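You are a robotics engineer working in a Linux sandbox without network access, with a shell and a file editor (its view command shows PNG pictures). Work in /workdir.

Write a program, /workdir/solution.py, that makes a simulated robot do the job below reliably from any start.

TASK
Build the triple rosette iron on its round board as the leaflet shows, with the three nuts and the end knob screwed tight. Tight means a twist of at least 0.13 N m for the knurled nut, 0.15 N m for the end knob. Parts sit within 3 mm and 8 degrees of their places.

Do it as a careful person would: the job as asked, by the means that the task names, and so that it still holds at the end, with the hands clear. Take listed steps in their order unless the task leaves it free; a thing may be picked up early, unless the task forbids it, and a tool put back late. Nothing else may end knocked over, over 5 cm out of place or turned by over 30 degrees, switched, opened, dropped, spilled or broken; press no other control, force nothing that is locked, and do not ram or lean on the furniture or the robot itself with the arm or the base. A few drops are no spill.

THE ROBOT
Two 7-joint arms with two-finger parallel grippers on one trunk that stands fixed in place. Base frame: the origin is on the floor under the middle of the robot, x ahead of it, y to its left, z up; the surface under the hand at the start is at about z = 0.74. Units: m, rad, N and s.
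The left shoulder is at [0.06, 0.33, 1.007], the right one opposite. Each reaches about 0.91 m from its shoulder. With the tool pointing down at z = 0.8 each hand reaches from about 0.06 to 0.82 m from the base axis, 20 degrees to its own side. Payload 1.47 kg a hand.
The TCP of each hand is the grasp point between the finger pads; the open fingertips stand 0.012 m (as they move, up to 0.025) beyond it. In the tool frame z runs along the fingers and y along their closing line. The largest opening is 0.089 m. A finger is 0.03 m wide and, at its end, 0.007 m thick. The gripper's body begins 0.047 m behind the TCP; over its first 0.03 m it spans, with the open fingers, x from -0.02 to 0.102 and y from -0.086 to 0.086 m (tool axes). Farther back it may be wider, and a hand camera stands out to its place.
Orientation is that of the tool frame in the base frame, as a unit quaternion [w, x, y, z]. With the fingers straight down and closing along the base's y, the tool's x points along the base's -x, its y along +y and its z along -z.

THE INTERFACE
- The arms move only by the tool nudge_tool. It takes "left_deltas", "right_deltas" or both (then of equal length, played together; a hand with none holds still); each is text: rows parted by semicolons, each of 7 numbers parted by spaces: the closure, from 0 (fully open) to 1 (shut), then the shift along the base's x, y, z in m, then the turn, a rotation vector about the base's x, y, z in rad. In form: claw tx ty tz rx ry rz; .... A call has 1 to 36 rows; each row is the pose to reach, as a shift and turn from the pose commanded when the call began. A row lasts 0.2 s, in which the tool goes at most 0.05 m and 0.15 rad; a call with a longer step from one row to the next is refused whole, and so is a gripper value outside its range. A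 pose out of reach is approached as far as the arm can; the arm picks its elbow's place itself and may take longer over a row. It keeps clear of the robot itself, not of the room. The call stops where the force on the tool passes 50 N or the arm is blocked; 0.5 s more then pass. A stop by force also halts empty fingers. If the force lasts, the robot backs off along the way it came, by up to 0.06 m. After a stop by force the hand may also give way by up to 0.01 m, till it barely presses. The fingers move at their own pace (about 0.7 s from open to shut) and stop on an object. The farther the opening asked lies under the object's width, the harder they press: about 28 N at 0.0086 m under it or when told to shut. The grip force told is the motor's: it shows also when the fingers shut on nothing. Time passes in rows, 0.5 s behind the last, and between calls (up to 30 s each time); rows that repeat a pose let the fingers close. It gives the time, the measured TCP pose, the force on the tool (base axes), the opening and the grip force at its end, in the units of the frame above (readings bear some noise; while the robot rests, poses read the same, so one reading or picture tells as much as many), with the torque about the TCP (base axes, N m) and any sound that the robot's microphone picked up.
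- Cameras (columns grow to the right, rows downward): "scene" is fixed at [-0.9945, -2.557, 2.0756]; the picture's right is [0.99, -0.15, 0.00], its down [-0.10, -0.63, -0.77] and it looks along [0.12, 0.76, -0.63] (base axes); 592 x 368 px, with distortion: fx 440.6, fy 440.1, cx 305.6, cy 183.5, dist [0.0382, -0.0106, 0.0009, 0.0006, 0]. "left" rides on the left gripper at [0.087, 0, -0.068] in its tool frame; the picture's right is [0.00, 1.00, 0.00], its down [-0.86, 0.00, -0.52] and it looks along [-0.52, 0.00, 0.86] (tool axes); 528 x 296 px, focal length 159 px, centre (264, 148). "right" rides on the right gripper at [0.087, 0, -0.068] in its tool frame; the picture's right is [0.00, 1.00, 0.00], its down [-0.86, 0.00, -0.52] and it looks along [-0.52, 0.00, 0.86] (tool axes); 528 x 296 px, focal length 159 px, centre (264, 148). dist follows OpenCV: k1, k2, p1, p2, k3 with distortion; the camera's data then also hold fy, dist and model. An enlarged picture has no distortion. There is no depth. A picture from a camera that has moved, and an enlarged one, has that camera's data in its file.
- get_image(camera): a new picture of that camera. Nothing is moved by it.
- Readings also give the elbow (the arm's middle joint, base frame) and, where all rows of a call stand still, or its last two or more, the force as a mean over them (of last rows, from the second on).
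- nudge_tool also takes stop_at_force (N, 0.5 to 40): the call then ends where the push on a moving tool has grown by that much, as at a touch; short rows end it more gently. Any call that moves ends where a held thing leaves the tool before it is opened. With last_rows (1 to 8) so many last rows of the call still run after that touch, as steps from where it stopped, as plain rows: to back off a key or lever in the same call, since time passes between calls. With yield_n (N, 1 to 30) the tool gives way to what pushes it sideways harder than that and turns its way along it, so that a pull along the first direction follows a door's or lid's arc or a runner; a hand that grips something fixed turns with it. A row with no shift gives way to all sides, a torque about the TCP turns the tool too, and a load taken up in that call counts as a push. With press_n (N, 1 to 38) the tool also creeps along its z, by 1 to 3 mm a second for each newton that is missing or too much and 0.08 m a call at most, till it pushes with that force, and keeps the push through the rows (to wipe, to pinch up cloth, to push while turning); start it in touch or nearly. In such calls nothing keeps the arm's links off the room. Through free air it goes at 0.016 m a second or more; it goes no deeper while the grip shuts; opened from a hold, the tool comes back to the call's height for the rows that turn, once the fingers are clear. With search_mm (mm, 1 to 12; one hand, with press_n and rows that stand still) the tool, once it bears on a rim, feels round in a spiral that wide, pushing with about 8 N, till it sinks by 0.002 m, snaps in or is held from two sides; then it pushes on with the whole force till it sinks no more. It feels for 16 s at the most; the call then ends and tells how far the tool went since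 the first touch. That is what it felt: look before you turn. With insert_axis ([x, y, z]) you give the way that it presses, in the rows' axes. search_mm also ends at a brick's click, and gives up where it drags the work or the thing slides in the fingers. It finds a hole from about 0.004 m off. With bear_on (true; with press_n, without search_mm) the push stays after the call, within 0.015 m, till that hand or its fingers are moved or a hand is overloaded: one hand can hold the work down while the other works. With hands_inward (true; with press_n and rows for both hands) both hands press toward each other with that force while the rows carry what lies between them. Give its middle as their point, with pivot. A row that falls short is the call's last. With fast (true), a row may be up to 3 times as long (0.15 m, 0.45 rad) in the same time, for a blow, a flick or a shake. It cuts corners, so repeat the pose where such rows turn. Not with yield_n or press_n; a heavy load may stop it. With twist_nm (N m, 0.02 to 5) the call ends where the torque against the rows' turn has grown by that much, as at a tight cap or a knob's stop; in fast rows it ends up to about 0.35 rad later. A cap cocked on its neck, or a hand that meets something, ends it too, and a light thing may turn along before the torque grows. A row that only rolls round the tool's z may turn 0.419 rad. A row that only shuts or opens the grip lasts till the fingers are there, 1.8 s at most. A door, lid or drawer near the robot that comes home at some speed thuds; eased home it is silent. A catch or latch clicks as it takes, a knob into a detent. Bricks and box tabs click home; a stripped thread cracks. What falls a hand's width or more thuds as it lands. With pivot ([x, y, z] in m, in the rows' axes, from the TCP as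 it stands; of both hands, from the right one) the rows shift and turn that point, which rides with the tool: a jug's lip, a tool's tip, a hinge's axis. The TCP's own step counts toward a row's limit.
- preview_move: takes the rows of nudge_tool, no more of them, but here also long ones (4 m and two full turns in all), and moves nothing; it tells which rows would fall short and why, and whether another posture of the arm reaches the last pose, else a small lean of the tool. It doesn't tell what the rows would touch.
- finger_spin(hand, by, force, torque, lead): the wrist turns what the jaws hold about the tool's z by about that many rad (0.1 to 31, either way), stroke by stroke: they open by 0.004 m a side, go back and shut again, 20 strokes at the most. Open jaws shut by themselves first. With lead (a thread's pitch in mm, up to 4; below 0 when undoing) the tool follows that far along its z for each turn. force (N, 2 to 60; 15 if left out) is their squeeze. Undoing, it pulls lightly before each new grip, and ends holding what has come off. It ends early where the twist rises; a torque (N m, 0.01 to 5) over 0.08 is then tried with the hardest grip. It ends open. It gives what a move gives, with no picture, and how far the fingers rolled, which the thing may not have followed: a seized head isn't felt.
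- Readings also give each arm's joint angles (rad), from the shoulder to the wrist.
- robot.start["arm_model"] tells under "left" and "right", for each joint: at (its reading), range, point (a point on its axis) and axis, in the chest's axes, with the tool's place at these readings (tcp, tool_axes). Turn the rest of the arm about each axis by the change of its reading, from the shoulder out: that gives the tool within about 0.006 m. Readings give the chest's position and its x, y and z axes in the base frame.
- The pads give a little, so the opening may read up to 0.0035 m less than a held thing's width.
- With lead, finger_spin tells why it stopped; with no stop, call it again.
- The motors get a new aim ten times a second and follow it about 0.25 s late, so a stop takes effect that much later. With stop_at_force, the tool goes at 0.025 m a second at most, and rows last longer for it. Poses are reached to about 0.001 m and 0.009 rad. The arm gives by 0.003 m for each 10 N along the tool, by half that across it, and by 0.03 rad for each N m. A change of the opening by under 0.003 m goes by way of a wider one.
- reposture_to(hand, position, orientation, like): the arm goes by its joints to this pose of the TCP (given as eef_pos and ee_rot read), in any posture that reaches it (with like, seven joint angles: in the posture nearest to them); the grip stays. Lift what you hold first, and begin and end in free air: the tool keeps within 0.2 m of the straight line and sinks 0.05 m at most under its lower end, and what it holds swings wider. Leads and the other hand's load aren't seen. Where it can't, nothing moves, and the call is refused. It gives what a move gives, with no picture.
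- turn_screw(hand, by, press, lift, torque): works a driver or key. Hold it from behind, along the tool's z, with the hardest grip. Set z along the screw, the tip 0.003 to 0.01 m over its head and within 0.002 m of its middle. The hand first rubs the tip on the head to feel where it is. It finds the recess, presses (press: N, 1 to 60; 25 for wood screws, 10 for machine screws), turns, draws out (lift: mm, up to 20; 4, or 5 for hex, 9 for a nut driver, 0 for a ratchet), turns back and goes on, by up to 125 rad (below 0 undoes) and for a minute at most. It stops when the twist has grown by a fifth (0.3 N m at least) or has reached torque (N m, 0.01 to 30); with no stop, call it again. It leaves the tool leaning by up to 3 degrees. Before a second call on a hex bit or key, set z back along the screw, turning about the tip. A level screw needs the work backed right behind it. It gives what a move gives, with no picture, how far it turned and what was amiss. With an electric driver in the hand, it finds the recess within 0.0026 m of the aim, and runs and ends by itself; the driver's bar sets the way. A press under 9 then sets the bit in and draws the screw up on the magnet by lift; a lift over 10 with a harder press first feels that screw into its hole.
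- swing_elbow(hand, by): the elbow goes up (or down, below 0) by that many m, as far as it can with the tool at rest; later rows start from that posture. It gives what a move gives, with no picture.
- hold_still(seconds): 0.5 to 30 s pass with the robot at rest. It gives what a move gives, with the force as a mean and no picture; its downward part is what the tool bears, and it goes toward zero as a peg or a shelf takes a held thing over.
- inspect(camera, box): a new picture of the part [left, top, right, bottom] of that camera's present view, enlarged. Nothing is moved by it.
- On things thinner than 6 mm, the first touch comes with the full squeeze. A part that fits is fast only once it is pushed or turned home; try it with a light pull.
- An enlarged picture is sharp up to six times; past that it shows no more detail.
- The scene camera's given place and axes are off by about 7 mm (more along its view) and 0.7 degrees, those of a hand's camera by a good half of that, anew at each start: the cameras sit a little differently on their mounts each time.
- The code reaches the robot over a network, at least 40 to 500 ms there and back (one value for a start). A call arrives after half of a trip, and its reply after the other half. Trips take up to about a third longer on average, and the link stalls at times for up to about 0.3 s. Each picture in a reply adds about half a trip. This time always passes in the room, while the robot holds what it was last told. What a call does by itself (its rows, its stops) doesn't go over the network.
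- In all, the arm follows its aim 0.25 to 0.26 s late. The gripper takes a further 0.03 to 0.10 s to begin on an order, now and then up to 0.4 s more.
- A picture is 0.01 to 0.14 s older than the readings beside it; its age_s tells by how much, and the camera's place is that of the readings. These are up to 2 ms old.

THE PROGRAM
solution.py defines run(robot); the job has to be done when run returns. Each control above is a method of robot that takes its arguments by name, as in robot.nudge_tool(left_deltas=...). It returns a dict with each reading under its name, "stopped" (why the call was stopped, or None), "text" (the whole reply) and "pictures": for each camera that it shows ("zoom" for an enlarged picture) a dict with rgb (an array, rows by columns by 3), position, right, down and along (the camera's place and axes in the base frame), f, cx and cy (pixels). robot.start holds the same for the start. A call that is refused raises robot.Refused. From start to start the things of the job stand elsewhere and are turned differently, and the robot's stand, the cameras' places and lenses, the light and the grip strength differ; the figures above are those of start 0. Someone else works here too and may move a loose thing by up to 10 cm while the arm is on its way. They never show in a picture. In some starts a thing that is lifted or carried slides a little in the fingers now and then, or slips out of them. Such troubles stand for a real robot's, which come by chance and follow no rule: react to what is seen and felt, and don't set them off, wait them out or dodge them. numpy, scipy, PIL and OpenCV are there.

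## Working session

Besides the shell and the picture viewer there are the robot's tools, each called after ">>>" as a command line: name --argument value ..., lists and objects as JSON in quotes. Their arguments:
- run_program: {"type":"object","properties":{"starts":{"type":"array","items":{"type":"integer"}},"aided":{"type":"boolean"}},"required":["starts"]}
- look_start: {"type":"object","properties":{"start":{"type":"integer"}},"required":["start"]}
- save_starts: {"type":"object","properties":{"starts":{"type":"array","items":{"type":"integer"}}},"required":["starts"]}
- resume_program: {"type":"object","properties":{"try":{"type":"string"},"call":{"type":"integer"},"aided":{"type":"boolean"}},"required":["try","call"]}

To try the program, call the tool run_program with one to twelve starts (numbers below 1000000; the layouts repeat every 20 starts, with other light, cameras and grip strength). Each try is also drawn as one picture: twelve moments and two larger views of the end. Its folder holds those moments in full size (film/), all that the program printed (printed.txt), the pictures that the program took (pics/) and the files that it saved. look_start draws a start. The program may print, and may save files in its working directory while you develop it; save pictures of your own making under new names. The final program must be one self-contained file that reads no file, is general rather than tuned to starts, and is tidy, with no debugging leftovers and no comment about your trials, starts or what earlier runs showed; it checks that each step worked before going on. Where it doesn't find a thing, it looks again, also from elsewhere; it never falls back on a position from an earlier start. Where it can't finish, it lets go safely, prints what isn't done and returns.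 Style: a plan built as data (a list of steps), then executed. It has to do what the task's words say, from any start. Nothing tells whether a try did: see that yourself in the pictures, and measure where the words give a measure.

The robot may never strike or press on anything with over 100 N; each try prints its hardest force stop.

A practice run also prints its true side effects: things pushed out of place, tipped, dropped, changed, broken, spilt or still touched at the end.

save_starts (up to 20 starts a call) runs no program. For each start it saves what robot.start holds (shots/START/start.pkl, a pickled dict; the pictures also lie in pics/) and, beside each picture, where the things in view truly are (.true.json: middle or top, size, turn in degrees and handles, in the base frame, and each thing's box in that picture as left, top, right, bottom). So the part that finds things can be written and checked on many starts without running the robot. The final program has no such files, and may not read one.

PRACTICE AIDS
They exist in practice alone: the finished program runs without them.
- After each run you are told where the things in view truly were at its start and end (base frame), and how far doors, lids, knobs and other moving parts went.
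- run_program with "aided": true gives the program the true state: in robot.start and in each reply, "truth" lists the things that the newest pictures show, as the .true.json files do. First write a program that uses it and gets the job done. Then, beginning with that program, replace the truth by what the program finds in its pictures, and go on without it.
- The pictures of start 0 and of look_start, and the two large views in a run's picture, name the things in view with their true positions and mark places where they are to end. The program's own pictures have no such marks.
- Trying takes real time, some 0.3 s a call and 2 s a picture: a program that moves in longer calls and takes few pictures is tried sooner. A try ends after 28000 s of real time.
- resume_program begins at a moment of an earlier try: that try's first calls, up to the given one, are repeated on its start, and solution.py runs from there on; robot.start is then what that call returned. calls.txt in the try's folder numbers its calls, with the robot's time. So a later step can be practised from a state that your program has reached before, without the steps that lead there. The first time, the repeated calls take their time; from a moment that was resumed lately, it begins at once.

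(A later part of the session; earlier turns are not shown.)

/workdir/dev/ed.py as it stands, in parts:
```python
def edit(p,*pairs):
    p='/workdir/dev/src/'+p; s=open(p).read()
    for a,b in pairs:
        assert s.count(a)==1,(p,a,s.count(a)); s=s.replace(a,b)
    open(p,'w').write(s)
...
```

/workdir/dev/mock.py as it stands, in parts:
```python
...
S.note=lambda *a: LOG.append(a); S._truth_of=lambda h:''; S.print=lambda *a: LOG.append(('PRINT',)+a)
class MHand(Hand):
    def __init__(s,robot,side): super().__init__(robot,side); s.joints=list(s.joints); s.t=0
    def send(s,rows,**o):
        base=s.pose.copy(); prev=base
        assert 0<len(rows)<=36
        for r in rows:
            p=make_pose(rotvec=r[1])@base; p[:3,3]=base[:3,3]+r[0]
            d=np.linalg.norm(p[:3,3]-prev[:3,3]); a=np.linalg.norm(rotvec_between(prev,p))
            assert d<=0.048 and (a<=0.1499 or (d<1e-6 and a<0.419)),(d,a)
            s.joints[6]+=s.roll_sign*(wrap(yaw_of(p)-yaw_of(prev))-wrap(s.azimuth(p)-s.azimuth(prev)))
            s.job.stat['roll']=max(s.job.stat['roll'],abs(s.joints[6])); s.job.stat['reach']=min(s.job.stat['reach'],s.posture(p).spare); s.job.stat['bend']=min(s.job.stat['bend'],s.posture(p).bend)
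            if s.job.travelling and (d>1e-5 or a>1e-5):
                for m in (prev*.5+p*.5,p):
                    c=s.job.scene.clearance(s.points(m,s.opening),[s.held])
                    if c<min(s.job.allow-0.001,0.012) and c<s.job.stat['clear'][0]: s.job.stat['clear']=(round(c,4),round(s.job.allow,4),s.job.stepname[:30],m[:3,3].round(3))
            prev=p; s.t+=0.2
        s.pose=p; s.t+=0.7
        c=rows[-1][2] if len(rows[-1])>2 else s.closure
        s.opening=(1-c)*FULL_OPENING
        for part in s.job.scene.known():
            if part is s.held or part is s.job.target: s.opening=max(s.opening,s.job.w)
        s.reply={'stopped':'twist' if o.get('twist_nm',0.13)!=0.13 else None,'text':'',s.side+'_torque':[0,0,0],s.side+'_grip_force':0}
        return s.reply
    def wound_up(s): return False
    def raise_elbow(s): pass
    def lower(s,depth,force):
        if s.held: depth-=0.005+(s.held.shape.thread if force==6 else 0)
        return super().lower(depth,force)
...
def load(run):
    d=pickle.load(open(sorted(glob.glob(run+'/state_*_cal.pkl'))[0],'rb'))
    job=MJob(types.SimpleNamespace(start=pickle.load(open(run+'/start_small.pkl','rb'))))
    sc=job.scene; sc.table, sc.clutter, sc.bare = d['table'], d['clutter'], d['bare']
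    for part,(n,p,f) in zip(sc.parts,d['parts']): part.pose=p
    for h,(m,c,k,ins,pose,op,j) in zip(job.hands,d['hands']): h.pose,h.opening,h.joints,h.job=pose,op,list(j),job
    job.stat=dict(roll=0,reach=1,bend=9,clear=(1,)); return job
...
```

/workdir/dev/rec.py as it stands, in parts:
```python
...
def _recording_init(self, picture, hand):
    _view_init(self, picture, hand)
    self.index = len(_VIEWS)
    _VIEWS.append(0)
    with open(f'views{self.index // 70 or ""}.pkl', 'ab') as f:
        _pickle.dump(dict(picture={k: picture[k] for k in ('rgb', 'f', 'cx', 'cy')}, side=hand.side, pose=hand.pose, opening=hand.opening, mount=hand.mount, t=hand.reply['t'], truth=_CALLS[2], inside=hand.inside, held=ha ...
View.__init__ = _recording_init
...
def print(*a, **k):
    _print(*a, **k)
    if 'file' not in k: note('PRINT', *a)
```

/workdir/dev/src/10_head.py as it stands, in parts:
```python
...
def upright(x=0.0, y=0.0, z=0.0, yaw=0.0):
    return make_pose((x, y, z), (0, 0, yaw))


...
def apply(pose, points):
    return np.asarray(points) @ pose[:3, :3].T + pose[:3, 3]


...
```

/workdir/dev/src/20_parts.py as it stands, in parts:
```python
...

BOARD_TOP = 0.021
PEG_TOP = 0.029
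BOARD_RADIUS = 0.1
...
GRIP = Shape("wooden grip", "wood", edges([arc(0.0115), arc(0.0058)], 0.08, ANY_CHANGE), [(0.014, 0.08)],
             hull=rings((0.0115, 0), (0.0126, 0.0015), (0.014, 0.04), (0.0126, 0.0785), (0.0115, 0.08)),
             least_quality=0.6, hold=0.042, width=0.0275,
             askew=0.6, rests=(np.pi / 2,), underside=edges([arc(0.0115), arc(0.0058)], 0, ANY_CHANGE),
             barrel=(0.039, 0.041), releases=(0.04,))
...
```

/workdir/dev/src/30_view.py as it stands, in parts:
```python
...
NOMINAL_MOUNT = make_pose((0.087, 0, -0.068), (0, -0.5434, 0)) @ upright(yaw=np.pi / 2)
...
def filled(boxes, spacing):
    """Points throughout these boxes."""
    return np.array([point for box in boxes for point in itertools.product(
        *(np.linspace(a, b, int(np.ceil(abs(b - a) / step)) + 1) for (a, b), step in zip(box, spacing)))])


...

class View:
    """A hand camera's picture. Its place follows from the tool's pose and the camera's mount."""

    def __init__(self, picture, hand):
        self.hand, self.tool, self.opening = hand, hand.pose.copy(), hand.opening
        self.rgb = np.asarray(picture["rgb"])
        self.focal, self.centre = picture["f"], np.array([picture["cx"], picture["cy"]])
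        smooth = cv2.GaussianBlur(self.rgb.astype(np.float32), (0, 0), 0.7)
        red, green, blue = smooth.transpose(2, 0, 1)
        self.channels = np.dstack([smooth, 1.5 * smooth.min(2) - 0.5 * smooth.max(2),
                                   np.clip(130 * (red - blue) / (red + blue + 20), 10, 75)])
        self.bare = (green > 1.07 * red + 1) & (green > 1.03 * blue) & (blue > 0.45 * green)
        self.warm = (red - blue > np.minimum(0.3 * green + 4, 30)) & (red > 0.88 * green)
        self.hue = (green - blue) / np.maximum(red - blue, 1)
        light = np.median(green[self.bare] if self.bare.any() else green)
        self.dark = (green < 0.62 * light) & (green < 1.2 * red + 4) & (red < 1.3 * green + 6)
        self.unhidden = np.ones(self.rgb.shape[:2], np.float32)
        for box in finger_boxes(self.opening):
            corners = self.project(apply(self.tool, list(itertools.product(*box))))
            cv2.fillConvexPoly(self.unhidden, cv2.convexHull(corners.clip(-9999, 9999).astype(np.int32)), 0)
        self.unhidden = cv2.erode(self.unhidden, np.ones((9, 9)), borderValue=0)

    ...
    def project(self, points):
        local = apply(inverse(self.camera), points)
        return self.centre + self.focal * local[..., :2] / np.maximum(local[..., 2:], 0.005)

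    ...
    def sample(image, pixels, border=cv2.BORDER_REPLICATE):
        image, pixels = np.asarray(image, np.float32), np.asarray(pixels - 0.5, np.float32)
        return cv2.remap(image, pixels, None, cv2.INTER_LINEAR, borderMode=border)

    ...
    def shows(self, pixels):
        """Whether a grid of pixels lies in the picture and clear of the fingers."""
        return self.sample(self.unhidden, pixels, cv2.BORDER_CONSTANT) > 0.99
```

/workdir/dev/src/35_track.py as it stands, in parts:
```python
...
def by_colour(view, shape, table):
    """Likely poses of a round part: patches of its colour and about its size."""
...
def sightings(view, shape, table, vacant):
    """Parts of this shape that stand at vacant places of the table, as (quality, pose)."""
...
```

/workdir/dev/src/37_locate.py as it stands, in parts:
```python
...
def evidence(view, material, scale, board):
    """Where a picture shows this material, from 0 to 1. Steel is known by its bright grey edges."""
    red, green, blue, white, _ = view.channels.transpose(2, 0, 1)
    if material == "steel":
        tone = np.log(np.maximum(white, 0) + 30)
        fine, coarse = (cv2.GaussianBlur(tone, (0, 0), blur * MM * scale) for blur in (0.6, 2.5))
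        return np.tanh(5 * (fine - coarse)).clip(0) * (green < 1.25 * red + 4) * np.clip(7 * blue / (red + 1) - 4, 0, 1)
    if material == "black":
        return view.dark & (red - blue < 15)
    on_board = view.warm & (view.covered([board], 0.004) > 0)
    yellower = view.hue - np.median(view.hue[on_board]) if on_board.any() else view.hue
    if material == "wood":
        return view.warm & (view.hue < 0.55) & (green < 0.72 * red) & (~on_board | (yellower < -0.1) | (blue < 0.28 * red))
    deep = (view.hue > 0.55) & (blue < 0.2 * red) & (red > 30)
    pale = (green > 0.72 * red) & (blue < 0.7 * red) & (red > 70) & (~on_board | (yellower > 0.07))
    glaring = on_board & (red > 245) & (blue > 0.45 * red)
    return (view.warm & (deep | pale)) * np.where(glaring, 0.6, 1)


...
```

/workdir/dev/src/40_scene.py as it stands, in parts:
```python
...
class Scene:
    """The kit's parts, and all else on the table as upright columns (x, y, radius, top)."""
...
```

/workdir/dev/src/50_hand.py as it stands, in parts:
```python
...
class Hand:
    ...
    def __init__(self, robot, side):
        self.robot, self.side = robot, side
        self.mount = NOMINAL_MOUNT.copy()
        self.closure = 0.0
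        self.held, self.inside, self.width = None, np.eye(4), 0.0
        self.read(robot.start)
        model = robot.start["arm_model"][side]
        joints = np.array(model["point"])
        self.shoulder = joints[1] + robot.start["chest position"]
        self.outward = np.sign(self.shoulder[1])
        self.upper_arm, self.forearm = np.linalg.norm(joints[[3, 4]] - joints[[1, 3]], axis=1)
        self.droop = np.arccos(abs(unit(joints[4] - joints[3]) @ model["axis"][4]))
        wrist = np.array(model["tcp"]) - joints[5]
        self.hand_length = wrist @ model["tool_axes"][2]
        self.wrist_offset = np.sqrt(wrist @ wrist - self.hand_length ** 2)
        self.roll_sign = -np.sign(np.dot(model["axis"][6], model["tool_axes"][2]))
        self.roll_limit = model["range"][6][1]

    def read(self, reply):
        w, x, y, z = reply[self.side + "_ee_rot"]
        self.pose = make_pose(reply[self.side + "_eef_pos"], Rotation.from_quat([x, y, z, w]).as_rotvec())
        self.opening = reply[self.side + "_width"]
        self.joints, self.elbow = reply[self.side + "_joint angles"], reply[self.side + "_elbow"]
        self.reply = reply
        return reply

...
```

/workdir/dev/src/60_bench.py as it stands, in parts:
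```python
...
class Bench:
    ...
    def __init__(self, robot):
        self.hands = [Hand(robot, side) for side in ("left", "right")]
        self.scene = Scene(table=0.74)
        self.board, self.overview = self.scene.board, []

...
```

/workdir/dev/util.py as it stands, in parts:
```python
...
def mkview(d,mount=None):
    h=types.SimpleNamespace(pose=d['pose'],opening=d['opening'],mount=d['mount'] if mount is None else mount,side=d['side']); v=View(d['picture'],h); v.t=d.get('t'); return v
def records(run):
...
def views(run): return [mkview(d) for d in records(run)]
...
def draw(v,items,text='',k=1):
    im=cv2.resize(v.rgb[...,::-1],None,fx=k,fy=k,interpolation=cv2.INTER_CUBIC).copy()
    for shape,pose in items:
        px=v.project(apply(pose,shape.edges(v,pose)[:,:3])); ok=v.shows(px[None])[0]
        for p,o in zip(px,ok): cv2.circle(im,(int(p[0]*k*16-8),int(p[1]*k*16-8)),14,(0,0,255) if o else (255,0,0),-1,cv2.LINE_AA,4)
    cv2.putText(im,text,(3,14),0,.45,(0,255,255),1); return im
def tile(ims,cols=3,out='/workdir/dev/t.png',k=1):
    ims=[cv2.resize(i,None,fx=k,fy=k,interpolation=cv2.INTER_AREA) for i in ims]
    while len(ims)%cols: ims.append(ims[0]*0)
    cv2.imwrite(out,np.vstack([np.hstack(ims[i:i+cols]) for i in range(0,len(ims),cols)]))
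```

>>> run_program --starts '[424,425,426,427,428,429,430,431,432,433]'

```text
start 424: the program ran to its end; ended at 1432 s after 499 calls; force stops 0; side effects: none; picture: runs/038_start424/film.png
truly, at the start (base frame, m): rosette board middle [0.545, 0.104, 0.754], turned -97.0 degrees; heart batter mould middle [0.7, 0.344, 0.759], turned -38.0 degrees; flower batter mould middle [0.435, 0.32, 0.759], turned 28.0 degrees; clover batter mould middle [0.56, 0.307, 0.759], turned 104.0 degrees; three-armed stem middle [0.623, -0.091, 0.812], turned 24.0 degrees; heat guard middle [0.414, -0.35, 0.747], turned -25.0 degrees; wooden grip middle [0.392, -0.038, 0.78], turned -107.0 degrees; knurled nut middle [0.336, 0.054, 0.747], turned -107.0 degrees; knurled nut middle [0.363, 0.132, 0.747], turned 119.0 degrees; knurled nut middle [0.452, -0.065, 0.747], turned 51.0 degrees; end knob middle [0.481, -0.29, 0.75], turned -166.0 degrees; piston rod middle [0.505, -0.358, 0.798], turned 90.0 degrees; pump spring middle [0.585, -0.36, 0.762], turned 90.0 degrees; pump lid middle [0.485, -0.48, 0.751], turned -90.0 degrees; pump body middle [0.595, -0.48, 0.806], turned -90.0 degrees; thumb nut middle [0.48, 0.555, 0.75], turned 90.0 degrees
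truly, at the end (base frame, m): rosette board middle [0.545, 0.105, 0.754], turned -97.0 degrees; heart batter mould middle [0.596, 0.099, 0.78], turned -95.0 degrees; flower batter mould middle [0.523, 0.154, 0.78], turned 23.0 degrees; clover batter mould middle [0.514, 0.062, 0.78], turned 85.0 degrees; three-armed stem middle [0.54, 0.116, 0.857], turned 25.0 degrees; heat guard middle [0.545, 0.106, 0.834], turned 104.0 degrees; wooden grip middle [0.545, 0.105, 0.881], turned -67.0 degrees; knurled nut middle [0.514, 0.062, 0.796], turned -145.0 degrees; knurled nut middle [0.523, 0.154, 0.796], turned 108.0 degrees; knurled nut middle [0.599, 0.099, 0.796], turned -61.0 degrees; end knob middle [0.545, 0.105, 0.931], turned -174.0 degrees; guide bush middle [0.37, -0.54, 0.751], turned 90.0 degrees; pump lid middle [0.485, -0.48, 0.751], turned -90.0 degrees; wheel spacer middle [0.425, 0.62, 0.745], turned 134.0 degrees; thumb nut middle [0.48, 0.555, 0.75], turned 90.0 degrees; piston rod middle [0.505, -0.358, 0.798], turned 90.0 degrees

start 425: the program ran to its end; ended at 1694 s after 693 calls; force stops 0; side effects: none; picture: runs/038_start425/film.png
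truly, at the start (base frame, m): rosette board middle [0.591, -0.107, 0.754], turned -91.0 degrees; heart batter mould middle [0.337, 0.005, 0.759], turned 6.0 degrees; flower batter mould middle [0.379, 0.12, 0.759], turned -126.0 degrees; clover batter mould middle [0.502, 0.085, 0.759], turned -108.0 degrees; three-armed stem middle [0.508, -0.332, 0.812], turned 96.0 degrees; heat guard middle [0.633, -0.318, 0.747], turned -1.0 degrees; wooden grip middle [0.393, -0.347, 0.78], turned -109.0 degrees; knurled nut middle [0.342, -0.059, 0.747], turned 127.0 degrees; knurled nut middle [0.459, -0.201, 0.747], turned 62.0 degrees; knurled nut middle [0.405, -0.109, 0.747], turned -12.0 degrees; end knob middle [0.399, -0.293, 0.75], turned 26.0 degrees; piston rod middle [0.505, -0.508, 0.798], turned 90.0 degrees; pump spring middle [0.585, -0.51, 0.762], turned 90.0 degrees; pump lid middle [0.485, -0.63, 0.751], turned -90.0 degrees; pump body middle [0.595, -0.63, 0.806], turned -90.0 degrees; rosette iron leaflet middle [0.842, -0.106, 0.873], turned -101.0 degrees
truly, at the end (base frame, m): rosette board middle [0.59, -0.107, 0.754], turned -91.0 degrees; heart batter mould middle [0.642, -0.109, 0.78], turned -92.0 degrees; flower batter mould middle [0.566, -0.06, 0.78], turned -151.0 degrees; clover batter mould middle [0.563, -0.153, 0.78], turned -91.0 degrees; three-armed stem middle [0.585, -0.097, 0.857], turned 28.0 degrees; heat guard middle [0.591, -0.108, 0.834], turned 118.0 degrees; wooden grip middle [0.59, -0.108, 0.881], turned -29.0 degrees; knurled nut middle [0.645, -0.109, 0.796], turned -144.0 degrees; knurled nut middle [0.563, -0.153, 0.796], turned 128.0 degrees; knurled nut middle [0.566, -0.06, 0.796], turned -73.0 degrees; end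 knob middle [0.591, -0.108, 0.931], turned -48.0 degrees; docker frame middle [0.55, 0.574, 0.842], turned -90.0 degrees; wheel spacer middle [0.425, 0.47, 0.745], turned 134.0 degrees; wheel spacer middle [0.425, 0.53, 0.745], turned 123.0 degrees; wheel spacer middle [0.425, 0.59, 0.745], turned 112.0 degrees; piston rod middle [0.505, -0.508, 0.798], turned 90.0 degrees

start 426: the program ran to its end; ended at 1531 s after 613 calls; force stops 0; side effects: none; picture: runs/038_start426/film.png
truly, at the start (base frame, m): rosette board middle [0.605, 0.037, 0.754], turned -90.0 degrees; heart batter mould middle [0.751, 0.305, 0.759], turned -97.0 degrees; flower batter mould middle [0.502, 0.199, 0.759], turned 2.0 degrees; clover batter mould middle [0.623, 0.213, 0.759], turned -78.0 degrees; three-armed stem middle [0.676, -0.26, 0.812], turned 7.0 degrees; heat guard middle [0.54, -0.145, 0.747], turned 38.0 degrees; wooden grip middle [0.464, -0.133, 0.78], turned 19.0 degrees; knurled nut middle [0.418, 0.111, 0.747], turned -82.0 degrees; knurled nut middle [0.442, 0.0, 0.747], turned 68.0 degrees; knurled nut middle [0.387, -0.05, 0.747], turned 51.0 degrees; end knob middle [0.507, -0.265, 0.75], turned -68.0 degrees; piston rod middle [0.555, -0.408, 0.798], turned 90.0 degrees; pump spring middle [0.635, -0.41, 0.762], turned 90.0 degrees; pump lid middle [0.535, -0.53, 0.751], turned -90.0 degrees; pump body middle [0.645, -0.53, 0.806], turned -90.0 degrees; guide bush middle [0.42, -0.59, 0.751], turned 90.0 degrees
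truly, at the end (base frame, m): rosette board middle [0.606, 0.037, 0.754], turned -90.0 degrees; heart batter mould middle [0.656, 0.038, 0.78], turned -90.0 degrees; flower batter mould middle [0.578, 0.082, 0.78], turned -27.0 degrees; clover batter mould middle [0.58, -0.01, 0.78], turned -89.0 degrees; three-armed stem middle [0.599, 0.047, 0.857], turned 31.0 degrees; heat guard middle [0.606, 0.037, 0.834], turned -9.0 degrees; wooden grip middle [0.606, 0.036, 0.881], turned 36.0 degrees; knurled nut middle [0.578, 0.082, 0.796], turned -84.0 degrees; knurled nut middle [0.66, 0.038, 0.796], turned -59.0 degrees; knurled nut middle [0.58, -0.01, 0.796], turned 30.0 degrees; end knob middle [0.606, 0.037, 0.931], turned -8.0 degrees; guide bush middle [0.42, -0.59, 0.751], turned 90.0 degrees; wheel spacer middle [0.475, 0.57, 0.745], turned 134.0 degrees; thumb nut middle [0.53, 0.505, 0.75], turned 90.0 degrees; wheel spacer middle [0.475, 0.63, 0.745], turned 123.0 degrees; pump lid middle [0.535, -0.53, 0.751], turned -90.0 degrees

start 427: the program ran to its end; ended at 1784 s after 663 calls; force stops 0; side effects: none; picture: runs/038_start427/film.png
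truly, at the start (base frame, m): rosette board middle [0.454, -0.071, 0.754], turned 69.0 degrees; heart batter mould middle [0.625, 0.167, 0.759], turned -108.0 degrees; flower batter mould middle [0.513, 0.128, 0.759], turned 65.0 degrees; clover batter mould middle [0.332, 0.18, 0.759], turned -159.0 degrees; three-armed stem middle [0.477, -0.343, 0.812], turned 125.0 degrees; heat guard middle [0.311, -0.25, 0.747], turned -148.0 degrees; wooden grip middle [0.318, -0.415, 0.78], turned 170.0 degrees; knurled nut middle [0.269, 0.0, 0.747], turned -16.0 degrees; knurled nut middle [0.295, -0.081, 0.747], turned 74.0 degrees; knurled nut middle [0.263, -0.125, 0.747], turned 93.0 degrees; end knob middle [0.322, -0.332, 0.75], turned 104.0 degrees; piston rod middle [0.405, -0.508, 0.798], turned 90.0 degrees; pump spring middle [0.485, -0.51, 0.762], turned 90.0 degrees; rosette iron leaflet middle [0.749, -0.144, 0.873], turned -87.0 degrees; pump body middle [0.495, -0.63, 0.806], turned -90.0 degrees; pump lid middle [0.385, -0.63, 0.751], turned -90.0 degrees
truly, at the end (base frame, m): rosette board middle [0.455, -0.071, 0.754], turned 69.0 degrees; heart batter mould middle [0.408, -0.054, 0.78], turned 68.0 degrees; flower batter mould middle [0.464, -0.125, 0.78], turned 13.0 degrees; clover batter mould middle [0.497, -0.039, 0.78], turned 159.0 degrees; three-armed stem middle [0.457, -0.084, 0.857], turned -171.0 degrees; heat guard middle [0.455, -0.072, 0.834], turned -156.0 degrees; wooden grip middle [0.455, -0.072, 0.881], turned -142.0 degrees; knurled nut middle [0.405, -0.052, 0.796], turned 50.0 degrees; end knob middle [0.455, -0.072, 0.931], turned 87.0 degrees; piston rod middle [0.405, -0.508, 0.798], turned 90.0 degrees; thumb nut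 middle [0.38, 0.405, 0.75], turned 90.0 degrees; pump spring middle [0.485, -0.51, 0.762], turned 90.0 degrees; pump lid middle [0.385, -0.63, 0.751], turned -90.0 degrees; end bush middle [0.45, 0.405, 0.745], turned 101.0 degrees; guide bush middle [0.27, -0.69, 0.751], turned 90.0 degrees; pump body middle [0.495, -0.63, 0.806], turned -90.0 degrees

start 428: the program ran to its end; ended at 1347 s after 514 calls; force stops 0; side effects: none; picture: runs/038_start428/film.png
truly, at the start (base frame, m): rosette board middle [0.603, -0.104, 0.754], turned -87.0 degrees; heart batter mould middle [0.444, 0.133, 0.759], turned 132.0 degrees; flower batter mould middle [0.588, 0.205, 0.759], turned 18.0 degrees; clover batter mould middle [0.717, 0.068, 0.759], turned 111.0 degrees; three-armed stem middle [0.678, -0.29, 0.812], turned -90.0 degrees; heat guard middle [0.389, -0.122, 0.747], turned 150.0 degrees; wooden grip middle [0.494, -0.307, 0.78], turned -118.0 degrees; knurled nut middle [0.654, 0.152, 0.747], turned -135.0 degrees; knurled nut middle [0.486, 0.046, 0.747], turned -65.0 degrees; knurled nut middle [0.443, -0.336, 0.747], turned 31.0 degrees; end knob middle [0.456, -0.386, 0.75], turned -108.0 degrees; piston rod middle [0.555, -0.508, 0.798], turned 90.0 degrees; thumb nut middle [0.53, 0.405, 0.75], turned 90.0 degrees
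truly, at the end (base frame, m): rosette board middle [0.603, -0.103, 0.754], turned -88.0 degrees; heart batter mould middle [0.655, -0.1, 0.78], turned -90.0 degrees; flower batter mould middle [0.576, -0.058, 0.78], turned -26.0 degrees; clover batter mould middle [0.579, -0.15, 0.78], turned 93.0 degrees; three-armed stem middle [0.616, -0.103, 0.857], turned -88.0 degrees; heat guard middle [0.605, -0.103, 0.834], turned -164.0 degrees; wooden grip middle [0.604, -0.104, 0.881], turned -69.0 degrees; knurled nut middle [0.576, -0.058, 0.796], turned -147.0 degrees; knurled nut middle [0.658, -0.1, 0.796], turned 39.0 degrees; knurled nut middle [0.579, -0.15, 0.796], turned 0.0 degrees; end knob middle [0.604, -0.103, 0.931], turned -13.0 degrees; wheel spacer middle [0.475, 0.47, 0.745], turned 134.0 degrees; wheel spacer middle [0.475, 0.53, 0.745], turned 123.0 degrees; docker frame middle [0.6, 0.574, 0.842], turned -90.0 degrees; wheel spacer middle [0.475, 0.59, 0.745], turned 112.0 degrees; guide bush middle [0.42, -0.69, 0.751], turned 90.0 degrees

start 429: the program ran to its end; ended at 1266 s after 514 calls; force stops 0; side effects: none; picture: runs/038_start429/film.png
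truly, at the start (base frame, m): rosette board middle [0.59, 0.024, 0.754], turned -102.0 degrees; heart batter mould middle [0.599, 0.211, 0.759], turned 64.0 degrees; flower batter mould middle [0.777, 0.282, 0.759], turned -148.0 degrees; clover batter mould middle [0.498, 0.225, 0.759], turned 147.0 degrees; three-armed stem middle [0.412, -0.171, 0.812], turned -89.0 degrees; heat guard middle [0.54, -0.304, 0.747], turned -109.0 degrees; wooden grip middle [0.634, -0.213, 0.78], turned 147.0 degrees; knurled nut middle [0.687, 0.252, 0.747], turned -148.0 degrees; knurled nut middle [0.421, 0.081, 0.747], turned 88.0 degrees; knurled nut middle [0.54, -0.223, 0.747], turned -42.0 degrees; end knob middle [0.594, -0.128, 0.75], turned -109.0 degrees; piston rod middle [0.555, -0.408, 0.798], turned 90.0 degrees; pump spring middle [0.635, -0.41, 0.762], turned 90.0 degrees; thumb nut middle [0.53, 0.505, 0.75], turned 90.0 degrees
truly, at the end (base frame, m): rosette board middle [0.59, 0.024, 0.754], turned -104.0 degrees; heart batter mould middle [0.64, 0.013, 0.78], turned -103.0 degrees; flower batter mould middle [0.575, 0.076, 0.78], turned -161.0 degrees; clover batter mould middle [0.554, -0.014, 0.78], turned 166.0 degrees; three-armed stem middle [0.602, 0.022, 0.857], turned -103.0 degrees; heat guard middle [0.591, 0.024, 0.834], turned -46.0 degrees; wooden grip middle [0.591, 0.025, 0.881], turned 150.0 degrees; knurled nut middle [0.575, 0.076, 0.796], turned 166.0 degrees; knurled nut middle [0.643, 0.012, 0.796], turned -48.0 degrees; knurled nut middle [0.554, -0.014, 0.796], turned -74.0 degrees; end knob middle [0.59, 0.025, 0.931], turned -120.0 degrees; guide bush middle [0.42, -0.59, 0.751], turned 90.0 degrees; wheel spacer middle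 [0.475, 0.57, 0.745], turned 134.0 degrees; thumb nut middle [0.53, 0.505, 0.75], turned 90.0 degrees; wheel spacer middle [0.475, 0.63, 0.745], turned 123.0 degrees; pump lid middle [0.535, -0.53, 0.751], turned -90.0 degrees

start 430: the program ran to its end; ended at 1760 s after 701 calls; force stops 0; side effects: none; picture: runs/038_start430/film.png
truly, at the start (base frame, m): rosette board middle [0.602, -0.035, 0.754], turned -69.0 degrees; heart batter mould middle [0.424, 0.155, 0.759], turned 170.0 degrees; flower batter mould middle [0.602, 0.235, 0.759], turned -160.0 degrees; clover batter mould middle [0.845, 0.182, 0.759], turned 35.0 degrees; three-armed stem middle [0.66, -0.256, 0.812], turned -85.0 degrees; heat guard middle [0.478, -0.235, 0.747], turned 42.0 degrees; wooden grip middle [0.526, -0.312, 0.78], turned 153.0 degrees; knurled nut middle [0.587, 0.139, 0.747], turned 160.0 degrees; knurled nut middle [0.401, -0.003, 0.747], turned 71.0 degrees; knurled nut middle [0.41, -0.232, 0.747], turned 91.0 degrees; end knob middle [0.427, -0.102, 0.75], turned -22.0 degrees; piston rod middle [0.555, -0.458, 0.798], turned 90.0 degrees; pump spring middle [0.635, -0.46, 0.762], turned 90.0 degrees
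truly, at the end (base frame, m): rosette board middle [0.603, -0.036, 0.754], turned -69.0 degrees; heart batter mould middle [0.65, -0.018, 0.78], turned -67.0 degrees; flower batter mould middle [0.563, -0.001, 0.78], turned 173.0 degrees; clover batter mould middle [0.594, -0.089, 0.78], turned -69.0 degrees; three-armed stem middle [0.615, -0.031, 0.857], turned -69.0 degrees; heat guard middle [0.604, -0.036, 0.834], turned 78.0 degrees; wooden grip middle [0.604, -0.036, 0.881], turned 179.0 degrees; knurled nut middle [0.563, -0.001, 0.796], turned 174.0 degrees; knurled nut middle [0.653, -0.017, 0.796], turned -23.0 degrees; knurled nut middle [0.594, -0.089, 0.796], turned 160.0 degrees; end knob middle [0.603, -0.036, 0.931], turned 16.0 degrees; wheel spacer middle [0.475, 0.52, 0.745], turned 134.0 degrees; guide bush middle [0.42, -0.64, 0.751], turned 90.0 degrees; wheel spacer middle [0.475, 0.58, 0.745], turned 123.0 degrees; docker frame middle [0.6, 0.624, 0.842], turned -90.0 degrees; thumb nut middle [0.53, 0.455, 0.75], turned 90.0 degrees

start 431: the program ran to its end; ended at 926 s after 612 calls; force stops 0; side effects: none; picture: runs/038_start431/film.png
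truly, at the start (base frame, m): rosette board middle [0.496, -0.022, 0.754], turned -80.0 degrees; heart batter mould middle [0.289, 0.092, 0.759], turned -167.0 degrees; flower batter mould middle [0.676, 0.273, 0.759], turned -76.0 degrees; clover batter mould middle [0.389, 0.21, 0.759], turned -99.0 degrees; three-armed stem middle [0.502, -0.237, 0.812], turned -92.0 degrees; heat guard middle [0.382, -0.288, 0.747], turned 157.0 degrees; wooden grip middle [0.361, -0.186, 0.78], turned -164.0 degrees; knurled nut middle [0.571, 0.241, 0.747], turned -27.0 degrees; knurled nut middle [0.331, -0.118, 0.747], turned 55.0 degrees; knurled nut middle [0.347, -0.359, 0.747], turned -30.0 degrees; end knob middle [0.559, -0.41, 0.75], turned -154.0 degrees; piston rod middle [0.455, -0.458, 0.798], turned 90.0 degrees; pump spring middle [0.535, -0.46, 0.762], turned 90.0 degrees; pump lid middle [0.435, -0.58, 0.751], turned -90.0 degrees; pump body middle [0.545, -0.58, 0.806], turned -90.0 degrees; guide bush middle [0.32, -0.64, 0.751], turned 90.0 degrees
truly, at the end (base frame, m): rosette board middle [0.496, -0.022, 0.754], turned -80.0 degrees; heart batter mould middle [0.289, 0.092, 0.759], turned -167.0 degrees; flower batter mould middle [0.676, 0.273, 0.759], turned -76.0 degrees; clover batter mould middle [0.389, 0.21, 0.759], turned -99.0 degrees; three-armed stem middle [0.502, -0.237, 0.812], turned -92.0 degrees; heat guard middle [0.382, -0.288, 0.747], turned 157.0 degrees; wooden grip middle [0.361, -0.186, 0.78], turned -164.0 degrees; knurled nut middle [0.571, 0.241, 0.747], turned -27.0 degrees; knurled nut middle [0.331, -0.118, 0.747], turned 55.0 degrees; knurled nut middle [0.347, -0.359, 0.747], turned -30.0 degrees; end knob middle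 [0.559, -0.41, 0.75], turned -154.0 degrees; docker frame middle [0.5, 0.624, 0.842], turned -90.0 degrees; wheel spacer middle [0.375, 0.52, 0.745], turned 134.0 degrees; piston rod middle [0.455, -0.458, 0.798], turned 90.0 degrees; wheel spacer middle [0.375, 0.58, 0.745], turned 123.0 degrees; thumb nut middle [0.43, 0.455, 0.75], turned 90.0 degrees
stopping, as it went wrong too often; not done: find the parts; calibrate the hand cameras on the board; set the heart mould in its outline; set the flower mould in its outline; set the clover mould in its outline; set the stem over the three studs; screw a nut tight on the heart mould's stud; screw a nut tight on the flower mould's stud; screw a nut tight on the clover mould's stud; tighten the heart mould's nut again if it was disturbed; tighten the flower mould's nut again if it was disturbed; tighten the clover mould's nut again if it was disturbed; slide the heat guard down the rod; slide the wooden grip down the rod; screw the end knob tight on the rod

start 432: the program ran to its end; ended at 2501 s after 847 calls; force stops 0; side effects: none; picture: runs/038_start432/film.png
truly, at the start (base frame, m): rosette board middle [0.511, 0.069, 0.754], turned -89.0 degrees; heart batter mould middle [0.5, 0.236, 0.759], turned 53.0 degrees; flower batter mould middle [0.381, 0.301, 0.759], turned 14.0 degrees; clover batter mould middle [0.554, 0.349, 0.759], turned -54.0 degrees; three-armed stem middle [0.584, -0.166, 0.812], turned -61.0 degrees; heat guard middle [0.354, -0.206, 0.747], turned 55.0 degrees; wooden grip middle [0.478, -0.186, 0.78], turned 171.0 degrees; knurled nut middle [0.38, 0.192, 0.747], turned -175.0 degrees; knurled nut middle [0.314, 0.042, 0.747], turned 71.0 degrees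; knurled nut middle [0.349, -0.143, 0.747], turned -75.0 degrees; end knob middle [0.422, -0.296, 0.75], turned -173.0 degrees; piston rod middle [0.455, -0.358, 0.798], turned 90.0 degrees; pump spring middle [0.535, -0.36, 0.762], turned 90.0 degrees; rosette iron leaflet middle [0.799, 0.179, 0.873], turned -94.0 degrees; pump body middle [0.545, -0.48, 0.806], turned -90.0 degrees
truly, at the end (base frame, m): rosette board middle [0.511, 0.071, 0.754], turned -90.0 degrees; heart batter mould middle [0.563, 0.071, 0.78], turned -92.0 degrees; flower batter mould middle [0.486, 0.118, 0.78], turned -28.0 degrees; clover batter mould middle [0.484, 0.025, 0.78], turned -91.0 degrees; three-armed stem middle [0.524, 0.071, 0.857], turned -91.0 degrees; heat guard middle [0.513, 0.072, 0.834], turned -19.0 degrees; wooden grip middle [0.512, 0.072, 0.881], turned -161.0 degrees; knurled nut middle [0.486, 0.118, 0.796], turned 178.0 degrees; knurled nut middle [0.566, 0.071, 0.796], turned 165.0 degrees; knurled nut middle [0.484, 0.025, 0.796], turned -124.0 degrees; end knob middle [0.512, 0.071, 0.931], turned 113.0 degrees; guide bush middle [0.32, -0.54, 0.751], turned 90.0 degrees; pump lid middle [0.435, -0.48, 0.751], turned -90.0 degrees; thumb nut middle [0.43, 0.555, 0.75], turned 90.0 degrees; piston rod middle [0.455, -0.358, 0.798], turned 90.0 degrees; docker frame middle [0.5, 0.724, 0.842], turned -90.0 degrees

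start 433: the program ran to its end; ended at 1880 s after 661 calls; force stops 0; side effects: none; picture: runs/038_start433/film.png
truly, at the start (base frame, m): rosette board middle [0.511, -0.065, 0.754], turned -73.0 degrees; heart batter mould middle [0.446, 0.151, 0.759], turned -82.0 degrees; flower batter mould middle [0.569, 0.122, 0.759], turned -36.0 degrees; clover batter mould middle [0.309, 0.08, 0.759], turned 138.0 degrees; three-armed stem middle [0.569, -0.285, 0.812], turned -70.0 degrees; heat guard middle [0.31, -0.014, 0.747], turned -154.0 degrees; wooden grip middle [0.426, -0.301, 0.78], turned -13.0 degrees; knurled nut middle [0.374, 0.22, 0.747], turned 59.0 degrees; knurled nut middle [0.349, -0.128, 0.747], turned 76.0 degrees; knurled nut middle [0.421, -0.392, 0.747], turned -67.0 degrees; end knob middle [0.37, -0.266, 0.75], turned -110.0 degrees; piston rod middle [0.455, -0.508, 0.798], turned 90.0 degrees; pump spring middle [0.535, -0.51, 0.762], turned 90.0 degrees
truly, at the end (base frame, m): rosette board middle [0.511, -0.066, 0.754], turned -74.0 degrees; heart batter mould middle [0.561, -0.052, 0.78], turned -74.0 degrees; flower batter mould middle [0.474, -0.029, 0.78], turned -74.0 degrees; clover batter mould middle [0.499, -0.118, 0.78], turned 16.0 degrees; three-armed stem middle [0.524, -0.063, 0.857], turned -73.0 degrees; heat guard middle [0.513, -0.066, 0.834], turned -50.0 degrees; wooden grip middle [0.512, -0.066, 0.881], turned 18.0 degrees; knurled nut middle [0.474, -0.029, 0.796], turned -8.0 degrees; knurled nut middle [0.564, -0.051, 0.796], turned 7.0 degrees; knurled nut middle [0.499, -0.118, 0.796], turned 4.0 degrees; end knob middle [0.512, -0.066, 0.931], turned -53.0 degrees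; docker frame middle [0.5, 0.574, 0.842], turned -90.0 degrees; wheel spacer middle [0.375, 0.47, 0.745], turned 134.0 degrees; wheel spacer middle [0.375, 0.53, 0.745], turned 123.0 degrees; piston rod middle [0.455, -0.508, 0.798], turned 90.0 degrees; wheel spacer middle [0.375, 0.59, 0.745], turned 112.0 degrees
```

```bash
cd /workdir; for d in runs/038_*; do echo "== $d $(grep -c 'done:' $d/log.txt)"; grep -E "TROUBLE|INJECT|LOST" $d/log.txt | sed -E 's/TROUBLE [^:]*: //; s/ stopped in.*//' | cut -c1-100 | awk '{k=$0; sub(/^\[[^]]*\]/,"",k)} k!=p{print} {p=k}'; done
```

```text
== runs/038_start424 15
== runs/038_start425 15
[141 277s] LOST stem [ 0.5265 -0.3007  0.896 ] 0.0
[141 277s] the stem is not where it was
[165 324s] INJECT slide stem 0.013
[495 1203s] INJECT disturbed
== runs/038_start426 15
[136 244s] INJECT slide stem 0.0143
[156 285s] the nut is not where it was
[455 1141s] INJECT disturbed
[548 1320s] INJECT slide wooden grip 0.0212
[554 1332s] INJECT blind
[556 1343s] the wooden grip has slid in the fingers, or its spot is not free
== runs/038_start427 15
[129 263s] INJECT slide stem 0.0203
[135 276s] INJECT blind
[137 288s] the stem has slid in the fingers, or its spot is not free
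[353 912s] the nut is not where it was
[580 1505s] INJECT slide wooden grip 0.0291
== runs/038_start428 15
[450 1152s] INJECT slide wooden grip 0.0275
== runs/038_start429 15
[133 224s] INJECT slide stem 0.0175
[139 235s] INJECT blind
[141 247s] the stem has slid in the fingers, or its spot is not free
[445 1072s] INJECT slide wooden grip 0.0287
== runs/038_start430 15
[134 264s] INJECT slide stem 0.0188
[152 303s] the nut is not where it was
[522 1309s] INJECT disturbed
[631 1536s] INJECT slide wooden grip 0.0217
[637 1550s] INJECT blind
[639 1561s] the wooden grip has slid in the fingers, or its spot is not free
== runs/038_start431 1
[49 94s] not found: wooden grip
== runs/038_start432 15
[134 301s] INJECT slide stem 0.0144
[140 317s] INJECT blind
[141 327s] LOST stem [ 0.6309 -0.209   0.779 ] 0.0
[141 327s] the stem is not where it was
[193 446s] LOST nut [0.4205 0.0551 0.8975] 0.0133
[193 446s] the nut is not where it was
[255 643s] LOST nut [0.4047 0.0449 0.8152] 0.0133
[255 643s] the nut is not where it was
[630 1866s] INJECT disturbed
[715 2056s] LOST heat guard [ 0.3818 -0.1598  0.7918] 0.0108
[715 2056s] the heat guard is not where it was
[765 2200s] INJECT slide wooden grip 0.0151
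[771 2215s] INJECT blind
[773 2229s] the wooden grip has slid in the fingers, or its spot is not free
== runs/038_start433 15
[238 597s] LOST nut [0.4091 0.1292 0.8026] 0.0135
[238 597s] the nut is not where it was
[484 1403s] INJECT disturbed
[589 1644s] INJECT slide wooden grip 0.0169
[595 1658s] INJECT blind
[597 1670s] the wooden grip has slid in the fingers, or its spot is not free
```

```bash
cd /workdir/dev; cat > y5.py <<'E'
from util import *
R=[]
with open('../runs/038_start431/views.pkl','rb') as f:
    for _ in range(28): R.append(pickle.load(f))
ims=[]; P=upright(0.361,-0.186,0.74)
for i,r in enumerate(R):
    v=mkview(r); px=v.project(apply(P,[(0,0,0.04)]))
    if not v.shows(px[None]).all(): continue
    g=by_colour(v,GRIP,0.74); s=sightings(v,GRIP,0.74,lambda *a:True)
    m=np.zeros(v.bare.shape,np.uint8); cv2.fillConvexPoly(m,cv2.convexHull(v.project(apply(P,GRIP.points)).astype(np.int32)),1); m=m>0
    d=(v.channels[...,0]-v.channels[...,2])
    print(i,[x[:2,3] for x in g],[(round(q,2),p[:2,3]) for q,p in s],'warm %.2f hue %.2f r-b %.0f'%(v.warm[m].mean(),np.median(v.hue[m&v.warm]),np.percentile(d[m&v.warm],75)),np.median(v.rgb[m&v.warm],0),np.median(v.rgb[v.bare],0))
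    ims.append(draw(v,[],str(i)))
tile(ims[:6],3)
E
python y5.py
```

```text
6 [] [] warm 0.63 hue 0.72 r-b 57 [73. 58. 16.] [ 94. 164. 156.]
8 [] [] warm 0.56 hue 0.71 r-b 60 [67. 52. 12.] [ 76. 136. 129.]
22 [] [] warm 0.55 hue 0.72 r-b 59 [70. 57. 15.] [ 82. 146. 138.]
```

View /workdir/dev/t.png

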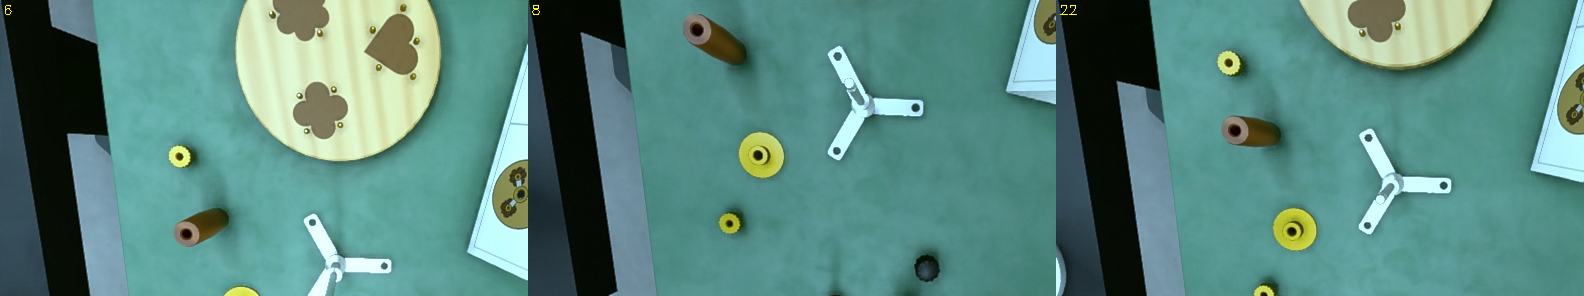

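```bash
cd /workdir/dev; ls ../runs/038_start431/pics | head -5; cat > y6.py <<'E'
import glob,cv2,numpy as np,os
rows=[]; seen=set()
for d in sorted(glob.glob('../runs/*_start*'))[::-1]:
    s=d.split('start')[1]
    if s in seen: continue
    for side in('left','right'):
        f=glob.glob(f'{d}/pics/000_{side}.*g')
        if not f: continue
        seen.add(s); im=cv2.GaussianBlur(cv2.imread(f[0])[...,::-1].astype(np.float32),(0,0),1); r,g,b=im.transpose(2,0,1)
        m=(g>1.07*r+1)&(g>0.9*b)&(b>0.45*g)&(g>30); c=np.median(im[m],0); rows.append((s,side,c[1],c[0]/c[1],c[2]/c[1],m.mean()))
print(len(rows))
for k,n in((2,'g'),(3,'r/g'),(4,'b/g'),(5,'share')):
    rows.sort(key=lambda r:r[k]); print(n,[(r[0],r[1][0],round(float(r[k]),2)) for r in rows[:5]],np.percentile([r[k] for r in rows],[10,50,90]).round(2),[(r[0],r[1][0],round(float(r[k]),2)) for r in rows[-5:]])
E
python y6.py
```

```text
000_left.json
000_left.png
000_right.json
000_right.png
000_scene.json
88
g [('333', 'l', 87.87), ('422', 'l', 89.85), ('432', 'r', 95.24), ('419', 'r', 95.35), ('407', 'r', 96.05)] [106.39 119.72 132.58] [('402', 'l', 142.12), ('333', 'r', 145.98), ('431', 'r', 148.16), ('334', 'r', 151.99), ('411', 'l', 170.51)]
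r/g [('431', 'r', 0.6), ('422', 'l', 0.7), ('334', 'r', 0.72), ('408', 'l', 0.72), ('408', 'r', 0.72)] [0.73 0.77 0.81] [('334', 'l', 0.83), ('333', 'l', 0.83), ('405', 'l', 0.85), ('425', 'r', 0.86), ('420', 'l', 0.87)]
b/g [('407', 'r', 0.66), ('407', 'l', 0.69), ('420', 'l', 0.7), ('425', 'r', 0.71), ('431', 'l', 0.72)] [0.73 0.78 0.83] [('422', 'l', 0.83), ('403', 'l', 0.84), ('334', 'r', 0.84), ('337', 'l', 0.84), ('431', 'r', 0.96)]
share [('401', 'l', 0.23), ('419', 'l', 0.23), ('410', 'l', 0.24), ('328', 'l', 0.25), ('409', 'r', 0.27)] [0.29 0.38 0.51] [('412', 'r', 0.54), ('417', 'r', 0.54), ('404', 'r', 0.55), ('408', 'r', 0.57), ('431', 'r', 0.87)]
```

>>> save_starts --starts '[1000,1001,1002,1003,1004,1005,1006,1007,1008,1009,1010,1011,1012,1013,1014,1015,1016,1017,1018,1019]'

```text
shots/1000: start.pkl, pics/000_scene.true.json, pics/000_right.true.json, pics/000_left.true.json
shots/1001: start.pkl, pics/000_scene.true.json, pics/000_right.true.json, pics/000_left.true.json
shots/1002: start.pkl, pics/000_scene.true.json, pics/000_right.true.json, pics/000_left.true.json
shots/1003: start.pkl, pics/000_scene.true.json, pics/000_right.true.json, pics/000_left.true.json
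shots/1004: start.pkl, pics/000_scene.true.json, pics/000_right.true.json, pics/000_left.true.json
shots/1005: start.pkl, pics/000_scene.true.json, pics/000_right.true.json, pics/000_left.true.json
shots/1006: start.pkl, pics/000_scene.true.json, pics/000_right.true.json, pics/000_left.true.json
shots/1007: start.pkl, pics/000_scene.true.json, pics/000_right.true.json, pics/000_left.true.json
shots/1008: start.pkl, pics/000_scene.true.json, pics/000_right.true.json, pics/000_left.true.json
shots/1009: start.pkl, pics/000_scene.true.json, pics/000_right.true.json, pics/000_left.true.json
shots/1010: start.pkl, pics/000_scene.true.json, pics/000_right.true.json, pics/000_left.true.json
shots/1011: start.pkl, pics/000_scene.true.json, pics/000_right.true.json, pics/000_left.true.json
shots/1012: start.pkl, pics/000_scene.true.json, pics/000_right.true.json, pics/000_left.true.json
shots/1013: start.pkl, pics/000_scene.true.json, pics/000_right.true.json, pics/000_left.true.json
shots/1014: start.pkl, pics/000_scene.true.json, pics/000_right.true.json, pics/000_left.true.json
shots/1015: start.pkl, pics/000_scene.true.json, pics/000_right.true.json, pics/000_left.true.json
shots/1016: start.pkl, pics/000_scene.true.json, pics/000_right.true.json, pics/000_left.true.json
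shots/1017: start.pkl, pics/000_scene.true.json, pics/000_right.true.json, pics/000_left.true.json
shots/1018: start.pkl, pics/000_scene.true.json, pics/000_right.true.json, pics/000_left.true.json
shots/1019: start.pkl, pics/000_scene.true.json, pics/000_right.true.json, pics/000_left.true.json
```

```bash
cd /workdir/dev; cp -r src src_bak12; python - <<'E'
from ed import *
edit('30_view.py',
('''class View:
''','''TABLE_COLOUR = np.array([92, 120, 94])


def colour_gains(picture):
    """The factors on red, green and blue that take out a camera's cast; most of the plane under it is bare table."""
    camera, axes = np.array(picture["position"]), [picture[axis] for axis in ("right", "down", "along")]
    plane = filled([((0.36, 0.7), camera[1] + (-0.25, 0.25), (TABLE_HEIGHT, TABLE_HEIGHT))], [0.005] * 3)
    local = (plane - camera) @ np.transpose(axes)
    pixels = (picture["cx"], picture["cy"]) + picture["f"] * local[:, :2] / local[:, 2:]
    tones = np.log(View.sample(cv2.blur(np.asarray(picture["rgb"]), (3, 3)), pixels[None])[0] + 1)
    tints = tones - tones.mean(1, keepdims=True)
    commonest = max(KDTree(tints).query_ball_point(tints[::20], 0.06), key=len)
    return (TABLE_COLOUR / np.exp(np.median(tones[commonest], 0))).astype(np.float32)


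class View:
'''),
('''        smooth = cv2.GaussianBlur(self.rgb.astype(np.float32), (0, 0), 0.7)
''','''        raw = self.rgb.astype(np.float32)
        balanced, self.glare = raw * hand.gains, np.clip((raw - 238) / 14, 0, 1)
        smooth = cv2.GaussianBlur(balanced + self.glare * (balanced.max(2, keepdims=True) - balanced), (0, 0), 0.7)
'''))
edit('37_locate.py',('(red > 245)','(view.glare[..., 0] > 0.5)'))
edit('20_parts.py',('BOARD_TOP = 0.021\n','TABLE_HEIGHT = 0.74\nBOARD_TOP = 0.021\n'))
edit('60_bench.py',('Scene(table=0.74)','Scene(TABLE_HEIGHT)'))
edit('50_hand.py',('        self.mount = NOMINAL_MOUNT.copy()\n','        self.mount, self.gains = NOMINAL_MOUNT.copy(), colour_gains(robot.start["pictures"][side])\n'))
s=open('util.py').read().replace("side=d['side']); v=View","side=d['side'],gains=d.get('gains',np.ones(3,np.float32))); v=View")
s+='''
def start_picture(run,side):
    p=dict(pickle.load(open(run+'/start_small.pkl','rb'))['pictures'][side]); p['rgb']=cv2.imread(f'{run}/pics/000_{side}.png')[...,::-1].copy(); return p
'''
open('util.py','w').write(s)
s=open('rec.py').read().replace("mount=hand.mount, t=","mount=hand.mount, gains=hand.gains, t="); open('rec.py','w').write(s)
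s=open('mock.py').read().replace("class MHand","S.colour_gains=lambda p: np.ones(3)\nclass MHand"); open('mock.py','w').write(s)
E
cat > y7.py <<'E'
from util import *
G=[]
for d in sorted(glob.glob('../shots/*')):
    st=pickle.load(open(d+'/start.pkl','rb'))
    for s in('left','right'): G.append((d[9:]+s[0],st['pictures'][s]))
for d in sorted(glob.glob('../runs/03[578]_*')):
    for s in('left','right'): G.append((d[-3:]+s[0],start_picture(d,s)))
rows=[]
for n,p in G:
    g=1/colour_gains(p); im=p['rgb'].astype(np.float32)[...,1]; hp=im-cv2.GaussianBlur(im,(0,0),1.5); gx=np.abs(np.diff(im,axis=1)); g3=np.abs(im[:,3:]-im[:,:-3])
    rows.append((n,g[1],g[0]/g[1],g[2]/g[1],np.median(np.abs(hp[20:120,150:380]))*1.48,np.percentile(gx,99.7)/np.percentile(g3,99.7)))
print(len(rows))
for k,n in enumerate(('g','r/g','b/g','noise','sharp'),1):
    rows.sort(key=lambda r:r[k]); f=lambda R:' '.join(f'{r[0]}:{r[k]:.2f}' for r in R); print(n,f(rows[:5]),np.percentile([r[k] for r in rows],[10,50,90]).round(2),f(rows[-5:]))
E
python y7.py
```

```text
144
g 333l:0.70 422l:0.72 1011l:0.73 8l:0.74 11r:0.81 [0.86 0.99 1.13] 431r:1.22 1007r:1.22 1008r:1.23 334r:1.25 1008l:1.29
r/g 431r:0.70 422l:0.88 1014l:0.91 1r:0.91 17r:0.91 [0.94 1.   1.04] 330l:1.08 10l:1.10 420l:1.12 425r:1.14 1008l:1.36
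b/g 420l:0.88 431l:0.88 336l:0.88 331l:0.89 333l:0.90 [0.93 0.98 1.05] 334r:1.06 4r:1.06 328r:1.06 1008l:1.15 431r:1.16
noise 17r:0.97 418r:0.98 1019r:0.99 423r:0.99 1002r:1.00 [1.05 1.24 1.51] 433r:1.69 7r:1.71 333r:1.72 1015l:1.74 1007r:1.80
sharp 1019r:0.38 9r:0.40 414r:0.40 17r:0.40 332r:0.40 [0.42 0.51 0.71] 1008l:0.80 433r:0.81 1007r:0.82 1015l:0.85 334l:0.88
```

```bash
cd /workdir/dev; cat > y8.py <<'E'
from util import *
ims=[]
st=pickle.load(open('../shots/1008/start.pkl','rb'))
R=[]
with open('../runs/038_start431/views.pkl','rb') as f:
    for _ in range(7): R.append(pickle.load(f))
for p,q in ((st['pictures']['left'],)*2,(st['pictures']['right'],)*2,(start_picture('../runs/038_start431','right'),R[6]['picture'])):
    v=mkview(dict(R[6],picture=q,gains=colour_gains(p)))
    ims.append((v.rgb[...,::-1].copy(),v.channels[...,2::-1].clip(0,255).astype(np.uint8)))
tile([a for a,b in ims]+[b for a,b in ims],3)
E
python y8.py
```

```text
(no output)
```

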